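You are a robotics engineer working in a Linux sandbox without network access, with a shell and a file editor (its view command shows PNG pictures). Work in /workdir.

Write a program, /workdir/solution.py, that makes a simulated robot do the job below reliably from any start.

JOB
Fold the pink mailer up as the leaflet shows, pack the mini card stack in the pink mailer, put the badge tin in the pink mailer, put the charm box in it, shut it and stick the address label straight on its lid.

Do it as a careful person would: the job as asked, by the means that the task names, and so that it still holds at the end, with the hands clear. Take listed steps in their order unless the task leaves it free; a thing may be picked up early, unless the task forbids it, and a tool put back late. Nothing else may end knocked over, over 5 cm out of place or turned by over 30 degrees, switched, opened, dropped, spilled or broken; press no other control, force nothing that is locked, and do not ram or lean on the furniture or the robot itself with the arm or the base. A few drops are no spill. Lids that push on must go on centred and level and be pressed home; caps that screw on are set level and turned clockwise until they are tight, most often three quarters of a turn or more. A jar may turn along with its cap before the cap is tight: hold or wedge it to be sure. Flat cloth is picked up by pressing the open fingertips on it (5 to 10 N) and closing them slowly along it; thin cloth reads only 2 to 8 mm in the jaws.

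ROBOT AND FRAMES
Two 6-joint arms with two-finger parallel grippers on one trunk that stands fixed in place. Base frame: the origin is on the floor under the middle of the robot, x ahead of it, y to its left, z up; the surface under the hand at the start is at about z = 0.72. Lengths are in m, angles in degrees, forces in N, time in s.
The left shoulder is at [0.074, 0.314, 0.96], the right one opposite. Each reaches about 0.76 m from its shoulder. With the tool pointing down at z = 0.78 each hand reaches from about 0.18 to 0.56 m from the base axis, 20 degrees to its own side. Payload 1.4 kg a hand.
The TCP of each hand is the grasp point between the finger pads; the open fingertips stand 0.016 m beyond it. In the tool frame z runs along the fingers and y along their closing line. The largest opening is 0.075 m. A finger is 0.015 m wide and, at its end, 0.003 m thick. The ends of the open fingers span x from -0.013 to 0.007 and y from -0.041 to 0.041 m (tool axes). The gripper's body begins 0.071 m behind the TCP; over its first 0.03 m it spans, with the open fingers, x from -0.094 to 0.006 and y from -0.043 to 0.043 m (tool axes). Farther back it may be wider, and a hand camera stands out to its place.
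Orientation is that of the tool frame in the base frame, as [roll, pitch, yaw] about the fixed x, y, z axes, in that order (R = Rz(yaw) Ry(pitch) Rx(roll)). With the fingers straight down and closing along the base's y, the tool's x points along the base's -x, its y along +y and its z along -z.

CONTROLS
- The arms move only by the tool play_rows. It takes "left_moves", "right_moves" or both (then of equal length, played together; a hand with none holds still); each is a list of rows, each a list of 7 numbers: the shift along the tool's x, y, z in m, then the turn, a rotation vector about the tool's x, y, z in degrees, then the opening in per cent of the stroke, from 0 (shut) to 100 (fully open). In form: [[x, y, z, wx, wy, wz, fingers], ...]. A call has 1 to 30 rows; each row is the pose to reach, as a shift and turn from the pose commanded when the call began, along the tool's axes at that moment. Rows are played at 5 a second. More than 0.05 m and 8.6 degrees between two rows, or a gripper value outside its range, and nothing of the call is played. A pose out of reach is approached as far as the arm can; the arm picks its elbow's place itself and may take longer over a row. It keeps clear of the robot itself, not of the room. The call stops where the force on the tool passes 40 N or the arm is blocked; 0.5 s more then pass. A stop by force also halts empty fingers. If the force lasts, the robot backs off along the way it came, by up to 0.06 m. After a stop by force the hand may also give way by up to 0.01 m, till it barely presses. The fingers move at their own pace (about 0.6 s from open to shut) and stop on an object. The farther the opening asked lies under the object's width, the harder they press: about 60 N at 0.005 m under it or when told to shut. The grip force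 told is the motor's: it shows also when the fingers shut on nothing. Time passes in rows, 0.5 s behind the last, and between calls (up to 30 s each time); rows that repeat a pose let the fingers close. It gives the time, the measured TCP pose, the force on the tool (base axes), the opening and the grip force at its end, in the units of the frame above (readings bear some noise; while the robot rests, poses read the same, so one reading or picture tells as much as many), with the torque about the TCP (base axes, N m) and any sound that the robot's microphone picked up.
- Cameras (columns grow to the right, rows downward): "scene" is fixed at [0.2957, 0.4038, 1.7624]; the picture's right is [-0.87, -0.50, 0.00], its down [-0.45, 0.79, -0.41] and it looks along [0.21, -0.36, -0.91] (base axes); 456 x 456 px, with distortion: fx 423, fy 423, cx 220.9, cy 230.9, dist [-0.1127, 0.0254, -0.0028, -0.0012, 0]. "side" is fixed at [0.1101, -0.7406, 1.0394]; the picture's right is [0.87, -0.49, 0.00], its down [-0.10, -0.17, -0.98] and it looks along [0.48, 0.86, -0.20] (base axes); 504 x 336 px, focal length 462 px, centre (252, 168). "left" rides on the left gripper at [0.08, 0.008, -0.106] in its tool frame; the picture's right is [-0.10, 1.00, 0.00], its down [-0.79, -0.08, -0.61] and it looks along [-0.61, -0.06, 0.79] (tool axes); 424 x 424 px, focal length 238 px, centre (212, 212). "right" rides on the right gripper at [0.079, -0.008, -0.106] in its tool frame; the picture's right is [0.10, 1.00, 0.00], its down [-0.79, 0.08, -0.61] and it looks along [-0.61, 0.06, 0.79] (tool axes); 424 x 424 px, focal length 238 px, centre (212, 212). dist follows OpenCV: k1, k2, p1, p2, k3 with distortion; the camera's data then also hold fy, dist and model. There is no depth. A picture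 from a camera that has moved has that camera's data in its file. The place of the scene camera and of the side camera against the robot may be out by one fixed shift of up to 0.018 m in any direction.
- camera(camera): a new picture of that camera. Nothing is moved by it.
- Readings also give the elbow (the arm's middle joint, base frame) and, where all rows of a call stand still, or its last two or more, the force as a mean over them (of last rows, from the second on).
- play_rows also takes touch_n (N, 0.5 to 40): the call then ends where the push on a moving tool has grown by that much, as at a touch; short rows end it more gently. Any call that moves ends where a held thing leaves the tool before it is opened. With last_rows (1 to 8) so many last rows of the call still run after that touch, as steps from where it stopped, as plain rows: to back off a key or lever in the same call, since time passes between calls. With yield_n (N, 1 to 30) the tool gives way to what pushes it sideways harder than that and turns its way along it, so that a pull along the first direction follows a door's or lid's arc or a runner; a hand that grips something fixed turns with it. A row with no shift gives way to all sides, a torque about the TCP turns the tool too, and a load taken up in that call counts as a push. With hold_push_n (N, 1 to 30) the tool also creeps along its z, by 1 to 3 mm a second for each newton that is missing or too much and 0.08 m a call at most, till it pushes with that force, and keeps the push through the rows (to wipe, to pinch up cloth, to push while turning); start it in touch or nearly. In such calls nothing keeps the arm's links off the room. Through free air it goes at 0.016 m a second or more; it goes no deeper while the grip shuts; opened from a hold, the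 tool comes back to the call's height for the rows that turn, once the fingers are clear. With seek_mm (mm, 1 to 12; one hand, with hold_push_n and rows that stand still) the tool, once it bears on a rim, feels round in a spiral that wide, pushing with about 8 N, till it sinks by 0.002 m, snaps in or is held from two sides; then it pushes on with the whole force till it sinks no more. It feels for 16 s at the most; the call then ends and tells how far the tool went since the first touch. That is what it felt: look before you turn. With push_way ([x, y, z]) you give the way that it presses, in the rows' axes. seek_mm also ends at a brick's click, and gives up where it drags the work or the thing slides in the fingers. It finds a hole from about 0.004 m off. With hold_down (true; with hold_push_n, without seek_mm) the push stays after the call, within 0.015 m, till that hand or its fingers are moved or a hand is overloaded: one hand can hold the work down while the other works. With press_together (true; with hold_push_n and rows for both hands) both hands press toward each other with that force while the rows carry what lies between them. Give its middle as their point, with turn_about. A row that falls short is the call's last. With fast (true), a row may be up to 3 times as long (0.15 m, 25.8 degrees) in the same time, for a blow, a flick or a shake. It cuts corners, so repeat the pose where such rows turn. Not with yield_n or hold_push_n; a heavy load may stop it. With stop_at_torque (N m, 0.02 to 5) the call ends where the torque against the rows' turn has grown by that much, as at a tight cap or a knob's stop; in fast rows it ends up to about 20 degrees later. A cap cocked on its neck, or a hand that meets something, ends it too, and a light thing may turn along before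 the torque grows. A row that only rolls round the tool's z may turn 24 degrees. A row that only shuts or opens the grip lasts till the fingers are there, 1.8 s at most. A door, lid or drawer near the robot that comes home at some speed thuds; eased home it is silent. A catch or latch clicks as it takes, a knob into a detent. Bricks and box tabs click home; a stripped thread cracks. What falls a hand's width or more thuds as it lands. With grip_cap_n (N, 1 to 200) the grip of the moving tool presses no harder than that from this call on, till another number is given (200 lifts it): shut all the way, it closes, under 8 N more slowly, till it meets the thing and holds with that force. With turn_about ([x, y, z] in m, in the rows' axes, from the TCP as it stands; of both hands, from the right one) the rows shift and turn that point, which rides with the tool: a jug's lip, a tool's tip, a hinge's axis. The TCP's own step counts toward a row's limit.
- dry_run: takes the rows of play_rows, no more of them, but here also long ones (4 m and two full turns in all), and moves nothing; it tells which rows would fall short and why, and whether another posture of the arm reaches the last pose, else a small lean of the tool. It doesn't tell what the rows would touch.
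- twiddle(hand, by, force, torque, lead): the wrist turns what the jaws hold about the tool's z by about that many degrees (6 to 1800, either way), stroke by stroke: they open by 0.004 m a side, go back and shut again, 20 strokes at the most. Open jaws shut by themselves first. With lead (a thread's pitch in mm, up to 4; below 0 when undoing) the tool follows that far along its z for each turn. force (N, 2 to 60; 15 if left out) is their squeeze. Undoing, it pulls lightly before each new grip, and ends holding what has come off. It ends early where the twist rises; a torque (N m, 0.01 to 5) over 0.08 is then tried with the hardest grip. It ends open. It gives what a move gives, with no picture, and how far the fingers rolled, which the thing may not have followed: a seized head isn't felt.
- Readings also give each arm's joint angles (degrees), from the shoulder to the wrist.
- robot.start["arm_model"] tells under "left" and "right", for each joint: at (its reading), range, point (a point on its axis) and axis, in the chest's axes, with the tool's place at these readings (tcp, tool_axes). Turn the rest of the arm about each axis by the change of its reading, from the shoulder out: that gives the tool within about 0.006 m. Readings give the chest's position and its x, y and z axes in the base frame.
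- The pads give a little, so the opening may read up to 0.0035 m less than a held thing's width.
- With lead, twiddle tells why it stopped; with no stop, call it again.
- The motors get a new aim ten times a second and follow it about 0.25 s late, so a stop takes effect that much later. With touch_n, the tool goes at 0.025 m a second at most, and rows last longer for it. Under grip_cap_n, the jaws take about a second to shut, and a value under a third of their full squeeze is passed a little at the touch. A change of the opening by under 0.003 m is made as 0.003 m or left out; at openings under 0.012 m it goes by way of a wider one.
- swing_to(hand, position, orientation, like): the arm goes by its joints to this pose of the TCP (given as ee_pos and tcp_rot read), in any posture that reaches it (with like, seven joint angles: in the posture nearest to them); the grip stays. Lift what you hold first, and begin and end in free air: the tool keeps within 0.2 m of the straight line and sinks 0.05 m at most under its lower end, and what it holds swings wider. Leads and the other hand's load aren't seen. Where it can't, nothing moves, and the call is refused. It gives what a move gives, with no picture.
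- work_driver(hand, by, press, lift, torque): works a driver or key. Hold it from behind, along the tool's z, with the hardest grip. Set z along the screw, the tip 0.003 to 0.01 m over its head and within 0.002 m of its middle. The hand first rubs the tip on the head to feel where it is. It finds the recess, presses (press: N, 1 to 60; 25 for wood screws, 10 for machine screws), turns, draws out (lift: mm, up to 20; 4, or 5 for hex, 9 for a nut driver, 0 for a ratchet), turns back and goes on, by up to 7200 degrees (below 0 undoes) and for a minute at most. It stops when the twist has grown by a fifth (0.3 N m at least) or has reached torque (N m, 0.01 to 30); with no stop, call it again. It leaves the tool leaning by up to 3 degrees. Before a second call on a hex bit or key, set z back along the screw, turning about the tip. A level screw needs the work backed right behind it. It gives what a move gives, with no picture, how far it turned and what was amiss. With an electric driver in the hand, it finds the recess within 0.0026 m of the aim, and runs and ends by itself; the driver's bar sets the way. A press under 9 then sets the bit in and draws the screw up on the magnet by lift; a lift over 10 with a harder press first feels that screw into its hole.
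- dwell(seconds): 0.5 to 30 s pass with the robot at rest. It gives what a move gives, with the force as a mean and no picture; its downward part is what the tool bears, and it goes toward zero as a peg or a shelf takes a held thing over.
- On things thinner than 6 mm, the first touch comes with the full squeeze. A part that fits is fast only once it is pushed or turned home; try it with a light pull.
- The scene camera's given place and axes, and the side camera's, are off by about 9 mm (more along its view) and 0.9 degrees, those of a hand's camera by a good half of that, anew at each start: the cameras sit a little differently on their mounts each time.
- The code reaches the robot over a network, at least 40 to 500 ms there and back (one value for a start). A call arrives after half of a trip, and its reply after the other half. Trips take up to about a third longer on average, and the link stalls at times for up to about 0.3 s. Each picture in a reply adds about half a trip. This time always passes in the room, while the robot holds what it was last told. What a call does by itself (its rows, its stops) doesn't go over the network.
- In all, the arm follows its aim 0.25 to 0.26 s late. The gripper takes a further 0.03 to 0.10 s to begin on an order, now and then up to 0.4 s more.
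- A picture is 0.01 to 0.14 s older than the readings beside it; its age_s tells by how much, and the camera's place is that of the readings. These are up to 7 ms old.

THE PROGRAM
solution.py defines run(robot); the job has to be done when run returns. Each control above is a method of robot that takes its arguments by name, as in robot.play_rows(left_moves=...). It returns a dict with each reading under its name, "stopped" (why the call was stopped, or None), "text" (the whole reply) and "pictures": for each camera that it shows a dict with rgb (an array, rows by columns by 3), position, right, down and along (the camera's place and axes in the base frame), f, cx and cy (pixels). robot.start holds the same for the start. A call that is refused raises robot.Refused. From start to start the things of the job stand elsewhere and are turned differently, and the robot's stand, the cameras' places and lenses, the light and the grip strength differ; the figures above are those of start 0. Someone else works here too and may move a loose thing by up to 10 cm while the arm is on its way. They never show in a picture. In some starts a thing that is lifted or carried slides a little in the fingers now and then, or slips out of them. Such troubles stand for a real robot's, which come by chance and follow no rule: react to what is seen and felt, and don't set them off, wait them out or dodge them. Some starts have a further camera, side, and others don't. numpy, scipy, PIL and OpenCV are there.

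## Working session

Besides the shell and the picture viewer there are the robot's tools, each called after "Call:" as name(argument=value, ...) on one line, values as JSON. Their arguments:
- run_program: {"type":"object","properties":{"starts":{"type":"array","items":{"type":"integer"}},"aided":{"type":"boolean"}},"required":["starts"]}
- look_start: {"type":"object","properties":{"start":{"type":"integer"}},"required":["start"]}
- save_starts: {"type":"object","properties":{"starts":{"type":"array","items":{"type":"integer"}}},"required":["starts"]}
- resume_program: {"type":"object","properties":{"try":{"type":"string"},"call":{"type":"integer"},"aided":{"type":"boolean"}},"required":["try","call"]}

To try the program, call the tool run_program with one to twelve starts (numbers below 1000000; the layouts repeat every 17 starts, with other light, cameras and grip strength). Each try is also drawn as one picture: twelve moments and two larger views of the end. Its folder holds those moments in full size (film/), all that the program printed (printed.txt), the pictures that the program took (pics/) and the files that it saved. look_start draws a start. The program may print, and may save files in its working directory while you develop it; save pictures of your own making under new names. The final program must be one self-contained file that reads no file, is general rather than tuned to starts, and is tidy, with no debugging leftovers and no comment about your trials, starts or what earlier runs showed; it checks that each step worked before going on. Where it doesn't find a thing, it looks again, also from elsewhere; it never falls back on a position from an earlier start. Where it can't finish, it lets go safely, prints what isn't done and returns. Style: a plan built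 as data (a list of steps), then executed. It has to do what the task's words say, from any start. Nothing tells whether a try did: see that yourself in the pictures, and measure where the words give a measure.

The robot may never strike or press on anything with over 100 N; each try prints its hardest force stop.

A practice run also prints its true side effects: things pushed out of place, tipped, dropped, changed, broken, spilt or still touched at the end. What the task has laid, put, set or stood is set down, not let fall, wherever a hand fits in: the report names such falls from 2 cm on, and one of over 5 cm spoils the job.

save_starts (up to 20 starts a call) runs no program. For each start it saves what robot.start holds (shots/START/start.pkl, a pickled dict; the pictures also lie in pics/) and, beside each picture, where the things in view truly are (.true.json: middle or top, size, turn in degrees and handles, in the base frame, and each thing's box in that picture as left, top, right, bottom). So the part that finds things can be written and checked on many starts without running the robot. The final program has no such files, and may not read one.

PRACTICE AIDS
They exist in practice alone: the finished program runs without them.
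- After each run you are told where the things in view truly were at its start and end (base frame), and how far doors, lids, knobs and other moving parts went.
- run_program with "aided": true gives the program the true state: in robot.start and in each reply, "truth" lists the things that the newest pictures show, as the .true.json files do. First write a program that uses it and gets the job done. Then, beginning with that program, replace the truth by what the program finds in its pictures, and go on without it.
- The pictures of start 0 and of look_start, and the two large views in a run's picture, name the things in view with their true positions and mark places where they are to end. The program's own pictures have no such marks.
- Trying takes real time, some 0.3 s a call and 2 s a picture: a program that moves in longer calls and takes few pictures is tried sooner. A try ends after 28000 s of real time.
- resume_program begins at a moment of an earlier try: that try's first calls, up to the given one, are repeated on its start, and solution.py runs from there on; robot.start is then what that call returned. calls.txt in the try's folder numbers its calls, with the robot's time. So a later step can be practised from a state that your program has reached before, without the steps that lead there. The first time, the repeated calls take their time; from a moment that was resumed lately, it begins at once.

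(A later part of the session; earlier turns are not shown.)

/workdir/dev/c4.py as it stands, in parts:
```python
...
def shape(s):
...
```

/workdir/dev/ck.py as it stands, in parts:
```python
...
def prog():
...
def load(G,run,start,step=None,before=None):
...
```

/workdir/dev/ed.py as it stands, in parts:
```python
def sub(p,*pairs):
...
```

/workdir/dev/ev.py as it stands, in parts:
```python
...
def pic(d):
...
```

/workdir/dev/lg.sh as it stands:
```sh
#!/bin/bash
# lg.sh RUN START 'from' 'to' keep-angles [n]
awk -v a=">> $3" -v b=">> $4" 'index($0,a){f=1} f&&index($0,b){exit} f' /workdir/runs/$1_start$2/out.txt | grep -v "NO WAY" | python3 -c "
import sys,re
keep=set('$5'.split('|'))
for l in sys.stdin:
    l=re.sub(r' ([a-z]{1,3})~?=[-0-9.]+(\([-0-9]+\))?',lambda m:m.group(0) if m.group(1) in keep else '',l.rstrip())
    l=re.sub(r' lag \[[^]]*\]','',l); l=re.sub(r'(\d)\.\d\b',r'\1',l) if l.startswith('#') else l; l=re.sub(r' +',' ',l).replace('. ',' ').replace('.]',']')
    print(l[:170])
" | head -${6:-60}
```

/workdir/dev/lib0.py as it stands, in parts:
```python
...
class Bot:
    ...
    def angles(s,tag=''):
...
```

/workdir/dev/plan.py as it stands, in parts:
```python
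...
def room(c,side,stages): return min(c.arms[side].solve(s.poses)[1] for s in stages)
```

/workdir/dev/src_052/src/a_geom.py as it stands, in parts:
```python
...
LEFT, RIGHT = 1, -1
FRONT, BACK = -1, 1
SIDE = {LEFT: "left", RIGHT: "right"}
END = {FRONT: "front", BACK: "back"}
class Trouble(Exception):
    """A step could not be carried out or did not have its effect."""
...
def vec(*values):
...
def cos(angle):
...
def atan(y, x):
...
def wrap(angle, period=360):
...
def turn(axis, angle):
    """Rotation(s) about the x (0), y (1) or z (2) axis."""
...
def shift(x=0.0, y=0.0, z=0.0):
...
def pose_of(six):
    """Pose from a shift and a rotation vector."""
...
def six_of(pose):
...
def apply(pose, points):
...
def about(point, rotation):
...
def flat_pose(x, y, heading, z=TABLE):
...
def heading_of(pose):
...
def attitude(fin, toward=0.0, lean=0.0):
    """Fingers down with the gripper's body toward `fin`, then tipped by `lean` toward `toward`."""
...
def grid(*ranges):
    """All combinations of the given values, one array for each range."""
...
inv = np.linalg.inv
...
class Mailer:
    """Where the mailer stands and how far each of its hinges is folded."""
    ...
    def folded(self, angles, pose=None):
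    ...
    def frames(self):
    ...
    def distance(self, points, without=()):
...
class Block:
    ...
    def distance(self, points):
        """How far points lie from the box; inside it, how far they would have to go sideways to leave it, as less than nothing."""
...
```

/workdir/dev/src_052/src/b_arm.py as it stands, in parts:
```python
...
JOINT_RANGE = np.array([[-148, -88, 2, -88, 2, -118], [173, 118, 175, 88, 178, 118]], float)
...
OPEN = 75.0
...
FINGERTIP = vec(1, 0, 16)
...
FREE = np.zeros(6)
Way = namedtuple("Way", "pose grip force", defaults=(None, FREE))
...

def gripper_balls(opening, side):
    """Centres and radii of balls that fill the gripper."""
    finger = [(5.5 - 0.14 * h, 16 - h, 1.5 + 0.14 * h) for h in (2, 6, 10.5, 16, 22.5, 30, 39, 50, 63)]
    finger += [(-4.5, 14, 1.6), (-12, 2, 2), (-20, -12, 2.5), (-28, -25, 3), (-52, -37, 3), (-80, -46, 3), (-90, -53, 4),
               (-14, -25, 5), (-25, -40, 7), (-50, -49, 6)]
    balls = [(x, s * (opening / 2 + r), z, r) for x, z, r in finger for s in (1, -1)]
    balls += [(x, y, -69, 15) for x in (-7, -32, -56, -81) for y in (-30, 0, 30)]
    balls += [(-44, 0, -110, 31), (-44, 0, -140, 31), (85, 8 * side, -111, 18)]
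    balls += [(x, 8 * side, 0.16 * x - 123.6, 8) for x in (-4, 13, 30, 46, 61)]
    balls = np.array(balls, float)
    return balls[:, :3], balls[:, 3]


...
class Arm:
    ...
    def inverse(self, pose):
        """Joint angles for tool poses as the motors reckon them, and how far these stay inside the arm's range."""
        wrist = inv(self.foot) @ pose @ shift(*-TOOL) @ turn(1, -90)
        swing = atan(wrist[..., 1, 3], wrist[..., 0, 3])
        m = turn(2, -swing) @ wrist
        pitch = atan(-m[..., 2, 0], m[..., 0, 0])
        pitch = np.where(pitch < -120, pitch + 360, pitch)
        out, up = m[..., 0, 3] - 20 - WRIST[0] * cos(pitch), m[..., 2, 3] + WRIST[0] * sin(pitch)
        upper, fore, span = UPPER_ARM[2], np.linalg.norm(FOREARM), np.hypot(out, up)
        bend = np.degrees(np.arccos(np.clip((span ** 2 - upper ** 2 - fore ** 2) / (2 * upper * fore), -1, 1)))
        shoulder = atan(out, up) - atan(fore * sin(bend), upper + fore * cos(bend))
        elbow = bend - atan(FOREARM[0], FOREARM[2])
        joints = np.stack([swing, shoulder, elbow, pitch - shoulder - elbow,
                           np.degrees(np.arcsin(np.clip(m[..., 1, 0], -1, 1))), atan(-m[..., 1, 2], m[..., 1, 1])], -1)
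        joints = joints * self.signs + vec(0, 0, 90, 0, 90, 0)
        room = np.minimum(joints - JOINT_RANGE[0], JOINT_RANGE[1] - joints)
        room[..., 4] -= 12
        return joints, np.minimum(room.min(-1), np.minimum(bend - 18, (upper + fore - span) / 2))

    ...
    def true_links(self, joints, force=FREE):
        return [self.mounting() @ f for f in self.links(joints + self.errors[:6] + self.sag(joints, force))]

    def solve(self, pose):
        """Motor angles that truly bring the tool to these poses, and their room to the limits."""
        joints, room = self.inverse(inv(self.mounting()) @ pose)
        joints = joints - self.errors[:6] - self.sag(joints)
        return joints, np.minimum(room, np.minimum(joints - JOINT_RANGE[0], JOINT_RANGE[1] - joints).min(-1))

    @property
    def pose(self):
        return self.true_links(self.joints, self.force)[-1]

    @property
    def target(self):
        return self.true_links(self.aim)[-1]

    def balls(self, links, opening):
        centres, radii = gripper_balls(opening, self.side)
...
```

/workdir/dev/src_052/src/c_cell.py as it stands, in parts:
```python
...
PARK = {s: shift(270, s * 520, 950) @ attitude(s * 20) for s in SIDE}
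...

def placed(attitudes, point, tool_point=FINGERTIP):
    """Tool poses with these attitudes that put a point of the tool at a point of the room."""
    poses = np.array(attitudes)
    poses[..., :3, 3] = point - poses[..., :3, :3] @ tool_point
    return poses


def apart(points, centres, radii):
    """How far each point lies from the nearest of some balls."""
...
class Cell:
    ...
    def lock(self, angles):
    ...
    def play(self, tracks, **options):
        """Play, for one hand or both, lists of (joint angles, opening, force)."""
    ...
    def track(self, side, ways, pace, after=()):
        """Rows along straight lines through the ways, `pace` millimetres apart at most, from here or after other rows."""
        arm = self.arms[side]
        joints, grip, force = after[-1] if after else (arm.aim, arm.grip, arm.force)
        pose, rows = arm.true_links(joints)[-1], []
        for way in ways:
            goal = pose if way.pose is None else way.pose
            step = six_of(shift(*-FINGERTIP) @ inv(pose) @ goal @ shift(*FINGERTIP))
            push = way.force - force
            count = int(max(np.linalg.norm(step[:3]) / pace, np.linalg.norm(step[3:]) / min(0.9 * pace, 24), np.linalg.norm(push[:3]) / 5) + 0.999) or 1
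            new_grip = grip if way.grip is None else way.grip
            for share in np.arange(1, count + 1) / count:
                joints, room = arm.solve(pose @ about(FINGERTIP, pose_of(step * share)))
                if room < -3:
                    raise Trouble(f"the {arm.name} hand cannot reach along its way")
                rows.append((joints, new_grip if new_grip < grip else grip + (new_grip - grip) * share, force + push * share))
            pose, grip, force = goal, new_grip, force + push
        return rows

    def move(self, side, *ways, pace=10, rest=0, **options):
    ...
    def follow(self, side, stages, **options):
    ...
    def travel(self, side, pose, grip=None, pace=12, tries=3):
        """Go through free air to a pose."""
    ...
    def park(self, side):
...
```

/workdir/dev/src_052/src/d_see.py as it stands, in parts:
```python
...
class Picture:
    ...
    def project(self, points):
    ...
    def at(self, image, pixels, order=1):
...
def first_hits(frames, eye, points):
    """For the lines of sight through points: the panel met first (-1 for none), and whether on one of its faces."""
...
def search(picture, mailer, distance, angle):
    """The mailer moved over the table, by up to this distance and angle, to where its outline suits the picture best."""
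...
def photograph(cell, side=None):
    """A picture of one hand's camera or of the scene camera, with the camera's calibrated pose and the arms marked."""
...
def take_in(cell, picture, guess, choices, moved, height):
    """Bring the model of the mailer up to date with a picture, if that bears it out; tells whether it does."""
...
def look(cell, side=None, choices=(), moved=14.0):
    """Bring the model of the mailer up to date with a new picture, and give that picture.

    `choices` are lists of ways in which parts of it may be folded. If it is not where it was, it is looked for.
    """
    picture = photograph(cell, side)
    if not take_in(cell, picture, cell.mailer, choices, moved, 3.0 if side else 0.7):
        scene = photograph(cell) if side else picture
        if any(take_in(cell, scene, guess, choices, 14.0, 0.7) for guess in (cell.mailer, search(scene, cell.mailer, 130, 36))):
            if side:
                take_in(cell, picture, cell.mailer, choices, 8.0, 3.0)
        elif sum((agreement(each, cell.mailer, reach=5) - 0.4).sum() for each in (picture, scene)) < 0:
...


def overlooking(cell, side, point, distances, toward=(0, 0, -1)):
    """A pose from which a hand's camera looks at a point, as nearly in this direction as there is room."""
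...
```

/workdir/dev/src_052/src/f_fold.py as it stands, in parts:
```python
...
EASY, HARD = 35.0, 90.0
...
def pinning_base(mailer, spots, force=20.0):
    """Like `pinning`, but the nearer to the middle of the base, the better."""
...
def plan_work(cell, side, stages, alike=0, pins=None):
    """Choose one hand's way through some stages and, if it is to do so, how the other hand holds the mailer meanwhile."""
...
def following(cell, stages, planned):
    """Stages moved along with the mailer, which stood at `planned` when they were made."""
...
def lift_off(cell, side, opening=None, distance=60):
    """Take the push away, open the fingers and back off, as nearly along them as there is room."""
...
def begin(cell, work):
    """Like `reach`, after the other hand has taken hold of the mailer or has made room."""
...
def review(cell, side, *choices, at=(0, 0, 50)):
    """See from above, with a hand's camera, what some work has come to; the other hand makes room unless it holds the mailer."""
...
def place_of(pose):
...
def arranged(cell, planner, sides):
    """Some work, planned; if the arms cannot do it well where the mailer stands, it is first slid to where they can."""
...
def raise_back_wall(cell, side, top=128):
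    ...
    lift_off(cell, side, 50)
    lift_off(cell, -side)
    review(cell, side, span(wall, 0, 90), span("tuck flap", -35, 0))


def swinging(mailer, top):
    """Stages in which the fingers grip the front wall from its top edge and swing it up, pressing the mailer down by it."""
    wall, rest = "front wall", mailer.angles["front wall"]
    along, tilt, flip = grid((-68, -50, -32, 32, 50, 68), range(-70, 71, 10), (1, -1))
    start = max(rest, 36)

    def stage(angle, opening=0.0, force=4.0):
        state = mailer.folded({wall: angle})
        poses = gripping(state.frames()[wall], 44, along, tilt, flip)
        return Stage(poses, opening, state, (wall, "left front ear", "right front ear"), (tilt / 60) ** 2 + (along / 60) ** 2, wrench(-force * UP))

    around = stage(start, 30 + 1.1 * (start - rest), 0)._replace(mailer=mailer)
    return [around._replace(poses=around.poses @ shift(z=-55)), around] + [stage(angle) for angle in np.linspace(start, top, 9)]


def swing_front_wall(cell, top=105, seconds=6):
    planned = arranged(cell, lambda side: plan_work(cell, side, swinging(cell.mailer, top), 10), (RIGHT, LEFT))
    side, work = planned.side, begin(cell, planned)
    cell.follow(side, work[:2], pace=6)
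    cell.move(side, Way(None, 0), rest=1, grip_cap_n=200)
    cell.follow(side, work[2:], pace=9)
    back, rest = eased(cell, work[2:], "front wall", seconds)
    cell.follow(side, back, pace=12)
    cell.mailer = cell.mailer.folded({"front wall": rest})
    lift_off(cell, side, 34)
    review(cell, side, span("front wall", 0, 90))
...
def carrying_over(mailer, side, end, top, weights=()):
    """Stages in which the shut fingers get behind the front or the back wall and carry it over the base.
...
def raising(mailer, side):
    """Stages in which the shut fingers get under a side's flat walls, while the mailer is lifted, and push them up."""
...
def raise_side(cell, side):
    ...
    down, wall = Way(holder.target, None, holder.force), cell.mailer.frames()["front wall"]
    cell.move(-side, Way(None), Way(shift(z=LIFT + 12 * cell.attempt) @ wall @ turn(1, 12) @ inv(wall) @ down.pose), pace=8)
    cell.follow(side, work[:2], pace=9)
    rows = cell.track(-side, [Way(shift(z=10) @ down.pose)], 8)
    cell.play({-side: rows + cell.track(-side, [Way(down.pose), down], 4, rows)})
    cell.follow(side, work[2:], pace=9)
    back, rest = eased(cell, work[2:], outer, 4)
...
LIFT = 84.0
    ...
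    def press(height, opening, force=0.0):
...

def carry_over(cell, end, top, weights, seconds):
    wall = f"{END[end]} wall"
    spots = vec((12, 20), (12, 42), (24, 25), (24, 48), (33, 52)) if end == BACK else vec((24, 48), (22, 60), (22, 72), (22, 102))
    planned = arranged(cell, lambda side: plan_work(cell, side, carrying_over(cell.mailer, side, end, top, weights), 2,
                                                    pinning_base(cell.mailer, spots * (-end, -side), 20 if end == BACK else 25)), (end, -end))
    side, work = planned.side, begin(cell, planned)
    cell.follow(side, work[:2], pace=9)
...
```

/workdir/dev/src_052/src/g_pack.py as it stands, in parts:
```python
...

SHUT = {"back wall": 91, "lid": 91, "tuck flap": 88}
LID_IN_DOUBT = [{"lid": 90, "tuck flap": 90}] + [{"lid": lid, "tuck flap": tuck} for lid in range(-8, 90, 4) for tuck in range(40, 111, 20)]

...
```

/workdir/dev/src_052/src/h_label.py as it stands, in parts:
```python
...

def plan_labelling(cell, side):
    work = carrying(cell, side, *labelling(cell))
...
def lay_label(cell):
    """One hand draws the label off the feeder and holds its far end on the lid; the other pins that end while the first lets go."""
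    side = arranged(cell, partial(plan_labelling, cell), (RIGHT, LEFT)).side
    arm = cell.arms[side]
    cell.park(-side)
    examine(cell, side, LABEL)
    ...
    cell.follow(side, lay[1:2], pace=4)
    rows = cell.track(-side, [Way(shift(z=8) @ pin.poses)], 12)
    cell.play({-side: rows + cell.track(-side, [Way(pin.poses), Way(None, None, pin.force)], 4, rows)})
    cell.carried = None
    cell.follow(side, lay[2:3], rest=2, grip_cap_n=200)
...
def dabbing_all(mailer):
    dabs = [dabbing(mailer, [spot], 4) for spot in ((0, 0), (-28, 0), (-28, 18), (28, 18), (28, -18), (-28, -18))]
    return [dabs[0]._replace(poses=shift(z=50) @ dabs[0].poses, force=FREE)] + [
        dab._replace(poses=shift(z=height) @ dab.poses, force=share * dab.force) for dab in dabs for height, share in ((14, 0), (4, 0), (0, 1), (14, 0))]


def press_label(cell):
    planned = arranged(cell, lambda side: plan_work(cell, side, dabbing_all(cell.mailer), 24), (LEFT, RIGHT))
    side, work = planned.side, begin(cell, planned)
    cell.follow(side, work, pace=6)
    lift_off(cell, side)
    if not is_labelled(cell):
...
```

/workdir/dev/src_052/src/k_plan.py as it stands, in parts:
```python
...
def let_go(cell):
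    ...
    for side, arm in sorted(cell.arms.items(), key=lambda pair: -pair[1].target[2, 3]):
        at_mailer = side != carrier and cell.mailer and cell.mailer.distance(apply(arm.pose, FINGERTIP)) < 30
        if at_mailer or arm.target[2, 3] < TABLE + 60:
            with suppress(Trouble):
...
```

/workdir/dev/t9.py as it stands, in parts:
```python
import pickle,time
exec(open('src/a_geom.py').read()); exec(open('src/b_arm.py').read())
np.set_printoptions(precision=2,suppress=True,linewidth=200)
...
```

```bash
cd /workdir; for s in 102 42 49 55 29; do echo "== $s"; dev/lg.sh 052 $s 'crease the front wall' 'fold the right' 'fw|lfe|rfe' 400 | grep "thread\|hold:\|carry_over:7" | awk '/thread/{a[n++]=$0;next} /hold/{for(i=0;i<n&&i<4;i++)print a[i]; n=0} {print}' | cut -c1-130 | head -13; done; sed -n 60,125p src/a_geom.py
```

```text
== 102
 thread right 0.8s room 26 effort 11 {} -80/40/48
 thread left 0.8s room 57 effort 27 {'mailer': (-7, 6)} -120/-60/12
 thread right 1.4s room 26 effort 11 {} -80/40/48
 thread left 0.7s room 57 effort 27 {'mailer': (-7, 6)} -120/-60/12
#203 t419 hold:7 tip[29 72 4] err[7 0 0] F[-2 1 26] w0 | [397 2 721] 29 0 rfe~=1 fw=42
#208 t431 carry_over:7 tip[-46 -26 20] err[-28 7 -16] F[-7 -0 3] w0 | [403 4 721] 32 0 rfe=1 fw=100
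 thread right 0.3s room 34 effort 0 {} 111/-29/24
 thread left 0.2s room 9 effort 0 {} -180/5/36
 thread right 0.8s room 30 effort 8 {} -100/40/48
 thread left 0.7s room 55 effort 26 {'mailer': (-7, 6)} -120/-60/12
#226 t486 hold:7 tip[24 72 4] err[2 0 0] F[-2 1 28] w0 | [416 8 721] 39 0 rfe~=1 fw=56
#231 t497 carry_over:7 tip[-42 -25 25] err[-24 8 -11] F[-12 0 6] w0 | [419 10 721] 41 0 rfe=1 fw=106
 thread right 0.4s room 32 effort 0 {} 100/-40/24
== 42
 thread right 0.9s room 29 effort 11 {} -80/40/48
 thread left 0.6s room 27 effort 38 {'mailer': (-7, 6)} -120/-60/12
 thread right 1.3s room 29 effort 11 {} -80/40/48
 thread left 0.6s room 27 effort 38 {'mailer': (-7, 6)} -120/-60/12
#226 t472 hold:7 tip[23 72 1] err[ 1 0 -1] F[-1 -0 18] w0 | [ 407 -154 721] 30 0 fw=43
#231 t483 carry_over:7 tip[-22 -36 30] err[-4 -2 -7] F[-2 -1 0] w0 | [ 432 -143 721] 46 0 fw=84 rfe=1
 thread right 0.4s room 18 effort 0 {} 109/-31/24
 thread right 0.3s room 16 effort 0 {} 92/-48/24
 thread right 0.8s room 29 effort 10 {} -80/20/48
 thread left 0.6s room 19 effort 34 {'mailer': (-6, 6)} -120/-60/12
#250 t545 hold:7 tip[22 74 1] err[ 0 2 -2] F[-0 2 18] w0 | [ 434 -141 721] 48 0 fw=55 rfe~=1
#256 t556 carry_over:7 tip[-24 -34 27] err[-7 -0 -9 ] F[-5 -0 2] w0 | [ 452 -127 721] 61 0 fw=90 rfe=1
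 thread right 1.0s room 16 effort 0 {} 91/-49/24
== 49
 thread right 0.8s room 18 effort 10 {} -80/33/60
 thread left 0.6s room 54 effort 30 {'mailer': (-7, 6)} -120/-60/12
 thread right 1.4s room 18 effort 10 {} -80/33/60
 thread left 0.6s room 54 effort 30 {'mailer': (-7, 6)} -120/-60/12
#215 t453 hold:7 tip[21 70 1] err[-0 -1 -2 ] F[-1 -1 21] w0 | [404 -52 721] 32 0 rfe~=1 fw=43
#220 t465 carry_over:7 tip[-33 -27 24] err[-15 7 -12] F[-9 0 2] w0 | [417 -44 721] 40 0 rfe=1 fw=97
 thread right 0.3s room 31 effort 0 {} 107/-33/24
 thread right 0.3s room 29 effort 0 {} 93/-47/24
 thread right 0.9s room 29 effort 8 {} -100/40/48
 thread left 0.8s room 51 effort 25 {'mailer': (-6, 6)} -120/-60/12
#239 t527 hold:7 tip[21 73 1] err[-0 1 -2] F[-0 -0 24] w0 | [426 -39 721] 46 0 rfe~=1 fw=56
#244 t538 carry_over:7 tip[-36 -29 29 ] err[-18 5 -8] F[-8 0 5] w0 | [431 -34 721] 49 0 rfe=1 fw=107
 thread right 0.4s room 29 effort 0 {} 93/-47/24
== 55
 thread right 0.8s room 29 effort 11 {} -80/40/48
 thread left 0.6s room 51 effort 29 {'mailer': (-7, 0)} -100/-60/12
 thread right 1.1s room 29 effort 11 {} -80/40/48
 thread left 0.6s room 51 effort 29 {'mailer': (-7, 0)} -100/-60/12
#209 t505 hold:7 tip[22 56 2] err[ 0 -3 -1] F[-1 -1 20] w0 | [400 -64 721] 29 0 fw=43 rfe~=0
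#214 t517 carry_over:7 tip[-24 -31 35] err[-7 2 -2] F[-6 -0 6] w0 | [400 -64 721] 30 0 lfe=-2 fw=136 rfe=-2
== 29
 thread right 0.8s room 33 effort 16 {} -80/-0/24 -80/22/36
 thread left 0.8s room 41 effort 23 {'mailer': (-4, 5)} -100/-60/12
 thread right 1.2s room 33 effort 16 {} -80/-0/24 -80/22/36
 thread left 0.6s room 41 effort 23 {'mailer': (-4, 5)} -100/-60/12
#232 t525 hold:7 tip[22 60 3] err[ 0 0 -0] F[-2 1 22] w0 | [450 -43 721] 29 0 rfe~=1 fw=44
#237 t538 carry_over:7 tip[-26 -34 31] err[-9 -0 -4] F[-5 -0 3] w0 | [451 -43 721] 30 0 rfe=-0 fw=135 lfe=-0


def turn(axis, angle):
    """Rotation(s) about the x (0), y (1) or z (2) axis."""
    i, j = (axis + 1) % 3, (axis + 2) % 3
    pose = np.tile(np.eye(4), np.shape(angle) + (1, 1))
    pose[..., i, i] = pose[..., j, j] = cos(angle)
    pose[..., j, i] = sin(angle)
    pose[..., i, j] = -sin(angle)
    return pose


def shift(x=0.0, y=0.0, z=0.0):
    pose = np.tile(np.eye(4), np.broadcast(x, y, z).shape + (1, 1))
    pose[..., 0, 3], pose[..., 1, 3], pose[..., 2, 3] = x, y, z
    return pose


def pose_of(six):
    """Pose from a shift and a rotation vector."""
    pose = shift(*six[:3])
    pose[:3, :3] = Rotation.from_rotvec(six[3:], degrees=True).as_matrix()
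    return pose


def six_of(pose):
    return np.r_[pose[:3, 3], Rotation.from_matrix(pose[:3, :3]).as_rotvec(degrees=True)]


def apply(pose, points):
    return np.asarray(points, float) @ np.swapaxes(pose[..., :3, :3], -1, -2) + (
        pose[..., None, :3, 3] if np.ndim(points) > 1 else pose[..., :3, 3])


def about(point, rotation):
    return shift(*point) @ rotation @ shift(*-np.asarray(point, float))


def flat_pose(x, y, heading, z=TABLE):
    return shift(x, y, z) @ turn(2, heading)


def camera_pose(picture):
    pose = shift(*1000 * np.array(picture["position"]))
    pose[:3, :3] = Rotation.from_matrix(np.transpose([picture["right"], picture["down"], picture["along"]])).as_matrix()
    return pose


def heading_of(pose):
    return atan(pose[1, 0], pose[0, 0])


def attitude(fin, toward=0.0, lean=0.0):
    """Fingers down with the gripper's body toward `fin`, then tipped by `lean` toward `toward`."""
    return turn(2, toward) @ turn(1, -np.asarray(lean)) @ turn(2, np.subtract(fin, toward)) @ turn(1, 180)


def grid(*ranges):
    """All combinations of the given values, one array for each range."""
    return [a.ravel() for a in np.meshgrid(*[np.asarray(r, float) for r in ranges], indexing="ij")]


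inv = np.linalg.inv


# ---------------------------------------------------------------- the mailer
```

```bash
cd /workdir; for s in 49 47 42; do echo "== $s"; grep -n "TROUBLE" -B4 runs/052_start$s/out.txt | grep -v "NO WAY" | grep -A4 -B4 "cannot reach\|blocked" | cut -c1-175; done
```

```text
== 49
440-#442 t1101 hold:7 tip[-42.9 -26.5  51.2] err[10.   3.5  7.7] F[-1.2 -1.8 21.9] w2.6 lag [63. 11.] | [406. -57. 722.] 3.0 0 rfe=82 fw=88 row=1.1 lfe=92 rbe=90 bw=70 low~=41
441-   thread left 0.3s room 8 effort 5 {} 20/-98/60
442-   look #446 128 0.90 d[-0.5 -3.6  0.6 -0.   0.7 -0.5] moved[ 7.  -2.3 -0.7] rfe=90(82)
443-   WRONG {'rfe': (90, 81.5)}
444:   TROUBLE the left hand cannot reach along its way
--
495:   TROUBLE the arms cannot get at the work
== 47
690-#654 t1484 hold:7 tip[57.9  8.  48.9] err[-0.1 -0.2  1.5] F[-4.8  1.9 -0.2] w0.0 lag [6. 1.] | [406. -52. 721.] 6.0 0 row~=90 bw=90 fw~=89 rbe=89 rfe~=89 rwt~=93 riw~=86 l
691-   look #658 33 0.95 d[ 2.1 -0.4 10.3 -0.7  2.7  1.1] moved[-0.4  3.6 -1. ] llw=96(101) rwt=90(93) riw=90(86) rlw=101(84)
692-   WRONG {'rlw': (101, 83.6)}
693-   WRONG [ 2.1 -0.4 10.3 -0.7  2.7  1.1]
694:   TROUBLE the right hand cannot reach along its way
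== 42
243:   TROUBLE it has not come out as it should
--
489-#465 t1152 knead:7 tip[-18.4  73.3  65.9] err[ 1.7 -2.7 43.2] F[-3.   3.8 14. ] w30.4 lag [47.  2.] | [ 395. -176.  721.] -2.0 0 fw=93 rfe=110 lfe=90 low=90 rbe=88 bw=87 l
490-#466 t1154 knead:12 tip[-14.3  73.7  65.9] err[  5.9 -13.6  44.2] F[-3.9  4.  11.6] w0.0 lag [47.  4.] | [ 396. -177.  721.] -2.0 0 fw=93 rfe=110 lfe=90 low=90 rbe=88 bw~=
491-   STOP #467 stopped in row 7 (left hand): the arm was blocked; the commanded pose is now the measured one []
492-#469 t1157 knead:12 tip[-14.   73.2  69.4] err[ 0.1 -0.6  1.6] F[ 0.8 -1.5  2.7] w0.0 lag [2. 0.] | [ 400. -175.  722.] 2.0 0 fw=92 rfe=117 lfe=90 low=90 rbe=88 bw~=87 lwt
493:   TROUBLE a move ended early (stopped in row 7 (left hand): the arm was blocked; the commanded pose is now the measured one)
--
550-#523 t1272 lift_off:11 tip[-51.2 -73.9  81.2] err[-0.6  0.  -0.4] F[-0.5  0.2 -1.7] w33.5 lag [6. 1.] | [ 395. -165.  721.] 4.0 0 fw=81 rfe=89 row=0.5 lfe=82 low~=37 rbe=8
551-   thread left 0.3s room 9 effort 0 {} 177/-3/36
552-   look #527 205 0.82 d[-0.3 -1.9 -3.  -0.5 -0.9 -0.2] moved[-2.6  9.4  1.7] fw=82(81) lfe=92(82) lbe=88(89) low=49(41) lwt=0(58) liw=87(38)
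```

```bash
cd /workdir/dev; cat > t2.py <<'E'
from ck import *
np.set_printoptions(precision=1,suppress=True,linewidth=200)
G=prog(); globals().update(G); GG=G['pushing'].__globals__
c=load(G,'052',29,'roll the left inner wall in')
print(place_of(c.mailer.pose))
for p in ((437,9,25),(435,8,25.3),(433,6,24.5)):
    c.mailer=c.mailer.folded({},flat_pose(*p))
    w=plan_work(c,RIGHT,raising(c.mailer,RIGHT),2); a=c.arms[RIGHT]
    print(w.effort)
    for st in w.stages[:4]: print(*a.solve(st.poses), apply(st.poses,FINGERTIP))
    m=c.mailer; c.mailer=m.folded({},m.pose@pose_of(vec(2.9,-2.4,1.4,.5,-1,.6)))
    for st in following(c,w.stages[:4],m): print('  ',*a.solve(st.poses))
E
timeout 200 python3 t2.py; cd ..; grep -n "raise_side:5" -B3 -A3 runs/052_start29/out.txt | tail -8 | cut -c1-250; awk 'NR>=421 && NR<=426' runs/052_start29/calls.txt | cut -c1-200
```

```text
[394.2 -37.7  -6.2]
--
446-#418 t1061 hold:7 tip[-52.5  29.8  42.5] err[ 0.6 -0.2 -0.9] F[ 2.3 -3.9 14.7] w2.6 lag [48.  7.] | [437.   9. 723.] 25.0 1 rbe~=91 row~=0.7 bw=89 rfe=98 fw=90 rlw~=-1.0 llw=-3.6 lbe=89 liw=86 low=90 lfe=89 lwt=93
447-   thread right 0.7s room 6 effort 25 {'address label': (-8, 0), 'mailer': (-2, 2)} -30/70/54 -20/65/60
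448-   look #422 132 0.90 d[ 2.7 -1.9  3.7  0.1 -0.3  0.6] moved[ 2.9 -2.4  0.6] liw=90(86)
449:#423 t1073 raise_side:5 tip[-65.1  36.3 119.7] err[-2.   2.8 -5.4] F[ 0.4  2.1 -1.6] w2.6 lag [13.  2.] | [434.  10. 812.] 25.0 12 rbe~=91 row~=0.7 bw=89 rfe=98 fw=90 rlw~=-1.0 llw~=-3.6 lbe=89 liw=86 low=90 lfe=89 lwt=93
450-   TROUBLE the right hand cannot reach along its way
451-#423 t1073 then | [434.  10. 812.] 25.0 12 rbe~=91 row~=0.7 bw=89 rfe=98 fw=90 rlw~=-1.0 llw~=-3.6 lbe=89 liw=86 low=90 lfe=89 lwt=93
452-#424 t1075 lift_off:11 tip[ -34.7 -264.8   90.2] err[12.5 -8.6 -7.9] F[ 3.1 -1.3 -1.8] w0.0 lag [18.  4.] | [434.  10. 812.] 25.0 12 rbe~=91 row~=0.7 bw=89 rfe=98 fw=90 rlw~=-1.0 llw~=-3.6 lbe=89 liw=86 low=90 lfe=89 lwt=93
421 1068.6 s dwell
422 1068.9 s camera
423 1073.0 s play_rows
424 1075.1 s play_rows
425 1080.0 s play_rows
426 1083.4 s play_rowsTraceback (most recent call last):
  File "/workdir/dev/t2.py", line 8, in <module>
    w=plan_work(c,RIGHT,raising(c.mailer,RIGHT),2); a=c.arms[RIGHT]
  File "sol", line 1321, in plan_work
  File "sol", line 579, in thread
sol.Trouble: no clear way for the right hand
```

```bash
cd /workdir/dev; sed -i "s/^print(place_of(c.mailer.pose))/print(place_of(c.mailer.pose),{k:round(v) for k,v in c.mailer.angles.items()},{k:b.pose[:3,3] for k,b in c.blocks.items()}); c.blocks={}/" t2.py; timeout 200 python3 t2.py; dev=1; cd ..; dev/lg.sh 052 29 'roll the left' 'raise the right' 'fw' 300 | tail -5; grep -n ">> raise the right" runs/052_start29/out.txt; sed -n 405,440p runs/052_start29/out.txt | grep -v thread | cut -c1-150
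```

```text
[394.2 -37.7  -6.2] {'base': 0, 'front wall': 88, 'back wall': 89, 'lid': 0, 'tuck flap': 0, 'left front ear': 90, 'left back ear': 90, 'left outer wall': 90, 'left wall top': 90, 'left inner wall': 90, 'left lid wing': -5, 'right front ear': 98, 'right back ear': 91, 'right outer wall': 0, 'right wall top': 0, 'right inner wall': 0, 'right lid wing': 0} {'mat': array([438.6, 304.3, 723. ]), 'address label': array([ 410.4, -347.2,  757.5]), 'leaflet': array([751.6, -18.6, 870. ]), 'mini card stack': array([353.9, 333.4, 731. ]), 'badge tin': array([444.9, 334.5, 731. ]), 'charm box': array([527.9, 287.8, 731. ])}
8.46030556967344
[ -9.4  81.8  40.1  76.1  27.4 -53.6] 7.389175419195254 [ 513.9 -226.9  753.2]
[ -4.1  68.3  66.6  52.7  25.9 -42. ] 11.119227069213252 [ 491.9 -179.7  759.2]
[ -4.1  68.3  66.6  52.7  25.9 -42. ] 11.119227069213252 [ 491.9 -179.7  759.2]
[ -1.5  60.6  72.5  48.7  31.5 -33.5] 16.713301146225326 [ 487.  -169.3  782.3]
   [ -9.4  86.9  30.5  82.2  26.8 -55.8] -0.1338679573670838
   [ -4.3  70.5  62.6  55.9  25.1 -44.3] 10.360281910346856
   [ -4.3  70.5  62.6  55.9  25.1 -44.3] 10.360281910346856
   [ -1.8  62.4  69.5  50.9  30.6 -35.4] 15.9004996256714
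8.484704298674913
[ -9.4  82.3  39.2  77.2  27.6 -54.3] 6.929915633417153 [ 513.1 -227.5  753.2]
[ -4.1  68.5  66.2  53.7  25.9 -42.9] 11.187824879698269 [ 490.9 -180.4  759.2]
[ -4.1  68.5  66.2  53.7  25.9 -42.9] 11.187824879698269 [ 490.9 -180.4  759.2]
[ -1.6  60.8  72.2  49.4  31.5 -34.2] 16.745411784011324 [ 486.  -170.   782.3]
   [ -9.5  87.6  29.1  83.5  26.9 -56.6] -1.5037569201523056
   [ -4.3  70.8  62.1  56.9  25.2 -45.2] 10.436867190635184
   [ -4.3  70.8  62.1  56.9  25.2 -45.2] 10.436867190635184
   [ -1.9  62.5  69.3  51.6  30.7 -36.2] 15.938574239368094
8.439879544976806
[-10.   79.3  45.5  73.5  27.5 -53.9] 10.55801429795639 [ 507.8 -230.5  753.2]
[ -4.6  66.8  69.7  51.1  25.9 -42.1] 11.146250421679454 [ 486.3 -183.2  759.2]
[ -4.6  66.8  69.7  51.1  25.9 -42.1] 11.146250421679454 [ 486.3 -183.2  759.2]
[ -2.   59.2  75.4  47.2  31.5 -33.5] 16.731427063776295 [ 481.5 -172.7  782.3]
   [-10.1  83.3  38.   78.5  26.8 -56.1] 6.295398058255131
   [ -4.8  69.   65.9  54.3  25.1 -44.4] 10.388956743079433
   [ -4.8  69.   65.9  54.3  25.1 -44.4] 10.388956743079433
   [ -2.3  60.9  72.6  49.3  30.7 -35.5] 15.919321922909091
#402 t1022 lift_off:11 tip[-55 -77 75] err[ 1 0 -1] F[ 0 0 -1] w33 | [399 -36 721] -6 0 fw=88
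 thread left 0.2s room 15 effort 0 {} -114/36/24
 look #406 136 0.81 d[-0 -2.2 0.1 -0.5 0.3 0.4] moved[-2.7 0.5 -0.4]
#406 t1031 done | [399 -36 721] -6 0 fw=88
CHECKPOINT #407 t1033 roll the left inner wall in
399:>> raise the right outer wall [39 min, cpu 112 s]
462:>> raise the right outer wall [42 min, cpu 126 s]
480:>> raise the right outer wall [43 min, cpu 132 s]
498:>> raise the right outer wall [44 min, cpu 139 s]
560:>> raise the right outer wall [45 min, cpu 154 s]
578:>> raise the right outer wall [46 min, cpu 160 s]
596:>> raise the right outer wall [47 min, cpu 166 s]
614:>> raise the right outer wall [48 min, cpu 172 s]
676:>> raise the right outer wall [49 min, cpu 189 s]
694:>> raise the right outer wall [50 min, cpu 196 s]
712:>> raise the right outer wall [51 min, cpu 203 s]
730:>> raise the right outer wall [52 min, cpu 209 s]
792:>> raise the right outer wall [53 min, cpu 223 s]
810:>> raise the right outer wall [54 min, cpu 229 s]
828:>> raise the right outer wall [55 min, cpu 234 s]
846:>> raise the right outer wall [56 min, cpu 240 s]
908:>> raise the right outer wall [57 min, cpu 255 s]
926:>> raise the right outer wall [58 min, cpu 261 s]
944:>> raise the right outer wall [59 min, cpu 267 s]
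962:>> raise the right outer wall [59 min, cpu 273 s]
1024:>> raise the right outer wall [60 min, cpu 288 s]
1042:>> raise the right outer wall [61 min, cpu 294 s]
1060:>> raise the right outer wall [62 min, cpu 300 s]
1078:>> raise the right outer wall [63 min, cpu 305 s]
1140:>> raise the right outer wall [64 min, cpu 320 s]
1158:>> raise the right outer wall [65 min, cpu 326 s]
1176:>> raise the right outer wall [65 min, cpu 331 s]
1194:>> raise the right outer wall [66 min, cpu 337 s]
1256:>> raise the right outer wall [67 min, cpu 351 s]
1274:>> raise the right outer wall [68 min, cpu 357 s]
1292:>> raise the right outer wall [69 min, cpu 362 s]
1310:>> raise the right outer wall [69 min, cpu 368 s]
1372:>> raise the right outer wall [70 min, cpu 381 s]
1390:>> raise the right outer wall [71 min, cpu 387 s]
1408:>> raise the right outer wall [72 min, cpu 394 s]
   NO WAY right [355. -30.   5.]
   NO WAY right [400. -30.  20.]
   NO WAY right [370. -10.  15.]
   NO WAY right [445. -30.  15.]
   NO WAY right [415.  10.   5.]
   NO WAY right [430. -10. -10.]
   NO WAY right [400.  10.  -5.]
   NO WAY right [400.  10.  15.]
   NO WAY right [355.  10.   5.]
   NO WAY right [370. -30.  25.]
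   NO WAY right [430. -30.  25.]
   NO WAY right [445.  10.   0.]
   NO WAY right [325. -30.  10.]
   NO WAY right [355. -10. -15.]
   NO WAY right [385.  30.   5.]
   NO WAY right [400. -50.  30.]
   NO WAY right [445.  10.  15.]
   NO WAY right [340. -10.  20.]
   NO WAY right [400. -10.  30.]
   NO WAY right [340. -50. -20.]
   NO WAY right [370.  30.  15.]
   NO WAY right [370.  10.  25.]
   look #410 49 0.92 d[ 3.2  1.1  1.  -1.   0.2  0.5] moved[3.3 3.4 0.1] lwt=90(93) liw=90(86)
```

```bash
cd /workdir/dev; cp -r ../src src_053pre; cat > e_tmp.py <<'E'
from ed import sub
sub('src/b_arm.py',
("(2 * upper * fore), -1, 1)))","(2 * upper * fore), -1, cos(16))))"),
('''    @property
    def pose(self):''','''    def nearest(self, pose):
        """Motor angles for one pose; at the joints' limits the attitude gives way a little, so that the fingertips still get there."""
        (joints, room), tips = self.solve(pose), apply(pose, FINGERTIP)
        if room >= 0:
            return joints
        bounds = JOINT_RANGE + np.outer((1, -1), (1, 1, 1, 1, 10, 1))
        for _ in range(5):
            joints = self.solve(placed(self.true_links(np.clip(joints, *bounds))[-1], tips))[0]
        reached = self.true_links(np.clip(joints, *bounds))[-1]
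        if max(np.linalg.norm(apply(reached, FINGERTIP) - tips), np.linalg.norm(six_of(inv(pose) @ reached)[3:])) > 14:
            raise Trouble(f"the {self.name} hand cannot reach along its way")
        return np.clip(joints, *bounds)

    @property
    def pose(self):'''),
('''def gripper_balls(''','''def placed(attitudes, point, tool_point=FINGERTIP):
    """Tool poses with these attitudes that put a point of the tool at a point of the room."""
    poses = np.array(attitudes)
    poses[..., :3, 3] = point - poses[..., :3, :3] @ tool_point
    return poses


def gripper_balls('''))
sub('src/c_cell.py',
('''def placed(attitudes, point, tool_point=FINGERTIP):
    """Tool poses with these attitudes that put a point of the tool at a point of the room."""
    poses = np.array(attitudes)
    poses[..., :3, 3] = point - poses[..., :3, :3] @ tool_point
    return poses


''',''),
('''                joints, room = arm.solve(pose @ about(FINGERTIP, pose_of(step * share)))
                if room < -3:
                    raise Trouble(f"the {arm.name} hand cannot reach along its way")
''','''                joints = arm.nearest(pose @ about(FINGERTIP, pose_of(step * share)))
'''))
sub('src/d_see.py',
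('''        if any(take_in(cell, scene, guess, choices, 14.0, 0.7) for guess in (cell.mailer, search(scene, cell.mailer, 130, 36))):''',
'''        guesses = (search(scene, cell.mailer, *ranges) for ranges in ((0, 0), (130, 36), (200, 100)))
        if any(take_in(cell, scene, guess, choices, 14.0, 0.7) for guess in guesses):'''))
sub('src/f_fold.py',
('''    cell.move(-side, Way(None), Way(shift(z=LIFT + 12 * cell.attempt) @ wall @ turn(1, 12) @ inv(wall) @ down.pose), pace=8)
    cell.follow(side, work[:2], pace=9)
    rows = cell.track(-side, [Way(shift(z=10) @ down.pose)], 8)
    cell.play({-side: rows + cell.track(-side, [Way(down.pose), down], 4, rows)})
''','''    lifted = shift(z=LIFT + 12 * min(cell.attempt, 2)) @ wall @ turn(1, 12) @ inv(wall) @ down.pose
    try:
        cell.move(-side, Way(None), Way(lifted), pace=8)
        cell.follow(side, work[:2], pace=9)
    finally:
        rows = cell.track(-side, [Way(shift(z=10) @ down.pose)], 8)
        cell.play({-side: rows + cell.track(-side, [Way(down.pose), down], 4, rows)})
'''),
('''def carry_over(cell, end, top, weights, seconds):
    wall = f"{END[end]} wall"
    spots = vec((12, 20), (12, 42), (24, 25), (24, 48), (33, 52)) if end == BACK else vec((24, 48), (22, 60), (22, 72), (22, 102))
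    planned = arranged(cell, lambda side: plan_work(cell, side, carrying_over(cell.mailer, side, end, top, weights), 2,
                                                    pinning_base(cell.mailer, spots * (-end, -side), 20 if end == BACK else 25)), (end, -end))
''','''def pinning_behind(mailer, side, end):
    """A stage that pins the base out of the way of a wall that the hand on this side carries over it."""
    if end == BACK:
        return pinning_base(mailer, vec((12, 20), (12, 42), (24, 25), (24, 48), (33, 52)) * (-1, -side))
    pin = pinning_base(mailer, vec((24, 48), (22, 58)) * (1, -side), 25)
    over_wall = pin.poses[:, :3, 0] @ mailer.pose[:3, 0] > 0.36
    return pin._replace(cost=pin.cost + HARD * over_wall)


def carry_over(cell, end, top, weights, seconds):
    def planner(side):
        return plan_work(cell, side, carrying_over(cell.mailer, side, end, top, weights), 2, pinning_behind(cell.mailer, side, end))

    wall, planned = f"{END[end]} wall", arranged(cell, planner, (end, -end))
'''))
sub('src/g_pack.py',
('''    lift_off(cell, -side)
    lift_off(cell, side)
    review(cell, side, LID_IN_DOUBT)
    if is_shut(cell):
        cell.lock({**SHUT, **{f"{name} lid wing": 100 for name in SIDE.values()}})


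def is_shut(cell):
    return cell.mailer.angles["lid"] > 76''','''    lift_off(cell, -side)
    lift_off(cell, side)


def lid_stands_up(picture, mailer):
    """Whether a picture shows pink where an open lid would stand out from the outline of the shut mailer."""
    shut = np.array(list(mailer.folded(SHUT, shift(z=8) @ mailer.pose).frames().values()))
    spots, shares = np.stack(grid((70, 84, 96), range(-70, 71, 10), [0]), 1), []
    for angle in (0, 20, 40, 56):
        points = apply(mailer.folded({**SHUT, "lid": angle}).frames()["lid"], spots)
        pixels = picture.project(points[first_hits(shut, picture.eye, points)[0] < 0])
        pink = picture.at(picture.pink, pixels)[picture.at(picture.hidden, pixels, 0) == 0] > 0.5
        shares.append(pink.sum() / (len(pink) + 2))
    return max(shares) > 0.5


def is_shut(cell):
    """Whether the lid has stayed down, as a hand's camera shows it from the side; from then on it counts as fixed."""
    for side in (RIGHT, LEFT) if cell.mailer.angles["lid"] > 40 else ():
        with suppress(Trouble):
            cell.park(-side)
            across = cell.mailer.pose[:3, :3] @ vec(0.1, -1.2 * side, -1)
            cell.travel(side, overlooking(cell, side, apply(cell.mailer.pose, vec(0, 0, 75)), (240, 280), across), OPEN)
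            if lid_stands_up(photograph(cell, side), cell.mailer):
                cell.mailer = cell.mailer.folded({"lid": min(cell.mailer.angles["lid"], 56)})
                return False
            cell.lock(SHUT)
            break
    return "lid" in cell.locked or cell.mailer.angles["lid"] > 76'''),
('''SHUT = {"back wall": 91, "lid": 91, "tuck flap": 88}
LID_IN_DOUBT = [{"lid": 90, "tuck flap": 90}] + [{"lid": lid, "tuck flap": tuck} for lid in range(-8, 90, 4) for tuck in range(40, 111, 20)]''',
'''SHUT = {"back wall": 91, "lid": 91, "tuck flap": 88, "left lid wing": 100, "right lid wing": 100}
LID_IN_DOUBT = [{"lid": lid, "tuck flap": tuck} for lid in range(-8, 93, 4) for tuck in range(40, 111, 20)]'''))
sub('src/h_label.py',
('''    side = arranged(cell, partial(plan_labelling, cell), (RIGHT, LEFT)).side
    arm = cell.arms[side]
''','''    review(cell, RIGHT)
    side = arranged(cell, partial(plan_labelling, cell), (RIGHT, LEFT)).side
    arm = cell.arms[side]
'''),
('''    rows = cell.track(-side, [Way(shift(z=8) @ pin.poses)], 12)
    cell.play({-side: rows + cell.track(-side, [Way(pin.poses), Way(None, None, pin.force)], 4, rows)})
''','''    dab(cell, -side, pin)
'''),
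('''def plan_labelling(cell, side):''','''def dab(cell, side, stage, *before):
    """Come down on the label slowly, as the lid is hard, and then press."""
    rows = cell.track(side, [*before, Way(shift(z=9) @ stage.poses)], 10)
    pressing = [Way(None, None, share * stage.force) for share in (0, 0.2, 0.4, 0.7, 1, 1)]
    cell.play({side: rows + cell.track(side, [Way(stage.poses), *pressing], 3, rows)})


def plan_labelling(cell, side):'''),
('''    return [dabs[0]._replace(poses=shift(z=50) @ dabs[0].poses, force=FREE)] + [
        dab._replace(poses=shift(z=height) @ dab.poses, force=share * dab.force) for dab in dabs for height, share in ((14, 0), (4, 0), (0, 1), (14, 0))]
''','''    return [dabs[0]._replace(poses=shift(z=50) @ dabs[0].poses, force=FREE)] + dabs
'''),
('''dabbing_all(cell.mailer), 24), (LEFT, RIGHT))
    side, work = planned.side, begin(cell, planned)
    cell.follow(side, work, pace=6)
''','''dabbing_all(cell.mailer), 6), (LEFT, RIGHT))
    side, (_, *work) = planned.side, begin(cell, planned)
    for last, stage in zip(work[:1] + work, work):
        dab(cell, side, stage, Way(None), *[Way(shift(z=16) @ each.poses) for each in (last, stage)])
'''))
sub('src/k_plan.py',
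('''        at_mailer = side != carrier and cell.mailer and cell.mailer.distance(apply(arm.pose, FINGERTIP)) < 30
        if at_mailer or''','''        gripping_card = arm.grip == 0 and arm.width > 1.5
        at_mailer = side != carrier and cell.mailer and (gripping_card or cell.mailer.distance(apply(arm.pose, FINGERTIP)) < 30)
        if at_mailer or'''))
E
timeout 60 python3 e_tmp.py && cat > t2.py <<'E'
from ck import *
from ev import pic
from multiprocessing import Pool
import time
np.set_printoptions(precision=0,suppress=True,linewidth=200)
G=prog(); globals().update(G); GG=G['pushing'].__globals__
def att(c,st):
    R=(inv(flat_pose(0,0,heading_of(c.mailer.pose)))@st.poses)[:3,:3]; tw,ln=atan(R[1,2],R[0,2]),np.degrees(np.arccos(np.clip(-R[2,2],-1,1))); U=inv(attitude(0,tw,ln))[:3,:3]@R
    return f'{wrap(-atan(U[1,0],U[0,0])):.0f}/{tw:.0f}/{ln:.0f} x{R[0,0]:.2f} {apply(inv(c.mailer.pose)@st.poses,FINGERTIP)[:2]}'
def one(a):
    run,s=a
    c=load(G,run,s,'raise the front wall'); o=[f'{s} {place_of(c.mailer.pose)}']
    for side in (FRONT,):
        try:
            w=plan_work(c,side,carrying_over(c.mailer,side,FRONT,138,(3,)),2,pinning_behind(c.mailer,side,FRONT))
            o.append(f'{SIDE[side][0]}{w.effort:.0f} {att(c,w.pin)}')
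        except Trouble: o.append('X')
    return ' '.join(o)
def two(s):
    c=load(G,'052',s,'lay the label on the lid' if s!=24 else 'crease the tuck flap'); c.mailer=c.mailer.folded(SHUT); o=[str(s)]
    for side in (RIGHT,LEFT):
        for k in SIDE: c.arms[k].aim=c.arms[k].solve(PARK[k])[0]
        try:
            P=overlooking(c,side,apply(c.mailer.pose,vec(0,0,75)),(240,280),c.mailer.pose[:3,:3]@vec(.1,-1.2*side,-1)); eye=(P@c.arms[side].lens)[:3,3]
            shut=np.array(list(c.mailer.folded(SHUT,shift(z=8)@c.mailer.pose).frames().values())); pts=apply(c.mailer.folded({'lid':56}).frames()['lid'],np.stack(grid((70,84,96),range(-70,71,10),[0]),1))
            o.append(f'{apply(inv(c.mailer.pose),eye)} free {(first_hits(shut,eye,pts)[0]<0).sum()}')
        except Trouble: o.append('X')
    return ' '.join(o)
with Pool(2) as p:
    print(*p.map(one,[('052',s) for s in (102,42,49,22,29,55,24,26,37)]+[('051',25)]),sep='\n')
    print(*p.map(two,(22,24,26,49,47,37,50,55,45)),sep='\n')
for s in (22,24,26,49,47,37,50,55,45):
    o=[]
    for f in sorted(glob.glob(f'/workdir/runs/052_start{s}/look_*.pkl'))[-60:]:
        d=pickle.load(open(f,'rb')); t=Mailer(*d['true'])
        if t.angles['tuck flap']>40: o.append(('S' if d['rgb'].shape[0]==456 else '')+'%.0f:%d'%(t.angles['lid'],lid_stands_up(pic(d),Mailer(*d['guess']))))
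    print(s,*o[:22])
E
timeout 400 python3 t2.py
```

```text
102 [406.   8.  29.] r44 -100/-60/12 x0.18 [22. 58.]
42 [ 402. -151.   31.] r55 -100/-60/12 x0.18 [22. 58.]
49 [405. -50.  33.] r46 -100/-60/12 x0.18 [22. 58.]
22 [ 393. -119.   27.] r38 -100/-60/12 x0.18 [22. 58.]
29 [443. -43.  29.] r40 -100/-60/12 x0.18 [22. 58.]
55 [396. -63.  30.] r39 -100/-60/12 x0.18 [22. 58.]
24 [378. -86.  35.] r29 -100/-60/12 x0.18 [24. 48.]
26 [385. -66.  30.] r29 -100/-60/12 x0.18 [24. 48.]
37 [380. -87.  38.] r31 -100/-60/12 x0.18 [24. 48.]
25 [ 421. -157.   37.] r58 -100/-60/12 x0.18 [22. 58.]
22 [ -25. -180.  232.] free 15 [-23. 186. 225.] free 15
24 [ -21. -186.  225.] free 16 [-26. 188. 222.] free 16
26 [ -20. -180.  233.] free 15 [-26. 186. 225.] free 16
49 [ -16. -178.  235.] free 14 [-27. 190. 219.] free 17
47 [ -13. -179.  235.] free 14 [-12. 184. 228.] free 15
37 [ -20. -184.  228.] free 15 [ -8. 193. 218.] free 17
50 [ -17. -184.  228.] free 15 [-13. 180. 234.] free 15
55 [ -16. -190.  221.] free 17 [-12. 185. 227.] free 15
45 [ -18. -183.  230.] free 15 [-15. 186. 226.] free 15
22 -1:1 -1:1 -1:1 91:0 91:0 S92:0 92:0 S92:0 92:0 92:0 S91:0
24 -1:1 -1:1 -1:1 92:0 92:0 S92:0 92:0 S92:0 92:0 S92:0 92:0 S92:0 92:0 S92:0 92:0 S92:0 92:0 92:0 S92:0 92:0 92:0 S92:0
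26 -0:1 -0:0 -0:1 91:0 91:0 S92:0 92:0 S92:0
49 -1:1 -1:1 -1:1 91:0 91:0 S91:0
47 -1:1 -1:1 -1:1 4:0 S4:0 S4:0 -1:1 -1:1 -1:1 -1:1 -1:1 S-1:0 -1:1 -1:1 -1:1 87:0 87:0 S91:0 91:0 S92:0
37 -1:1 -1:1 -1:1 92:0 92:0 S92:0 92:0 S92:0
50 -3:1 -3:1 -3:1 92:0 92:0 S92:0 92:0 S91:0 91:0 91:0 S92:0
55 -0:1 -0:1 -0:1 90:0 90:0 S91:0 91:0 S92:0 92:0 92:0 S92:0 92:0 92:0 S92:0 92:0 92:0 S92:0
45 1:1 1:1 1:1 89:0 89:0 S91:0 91:0 S92:0
```

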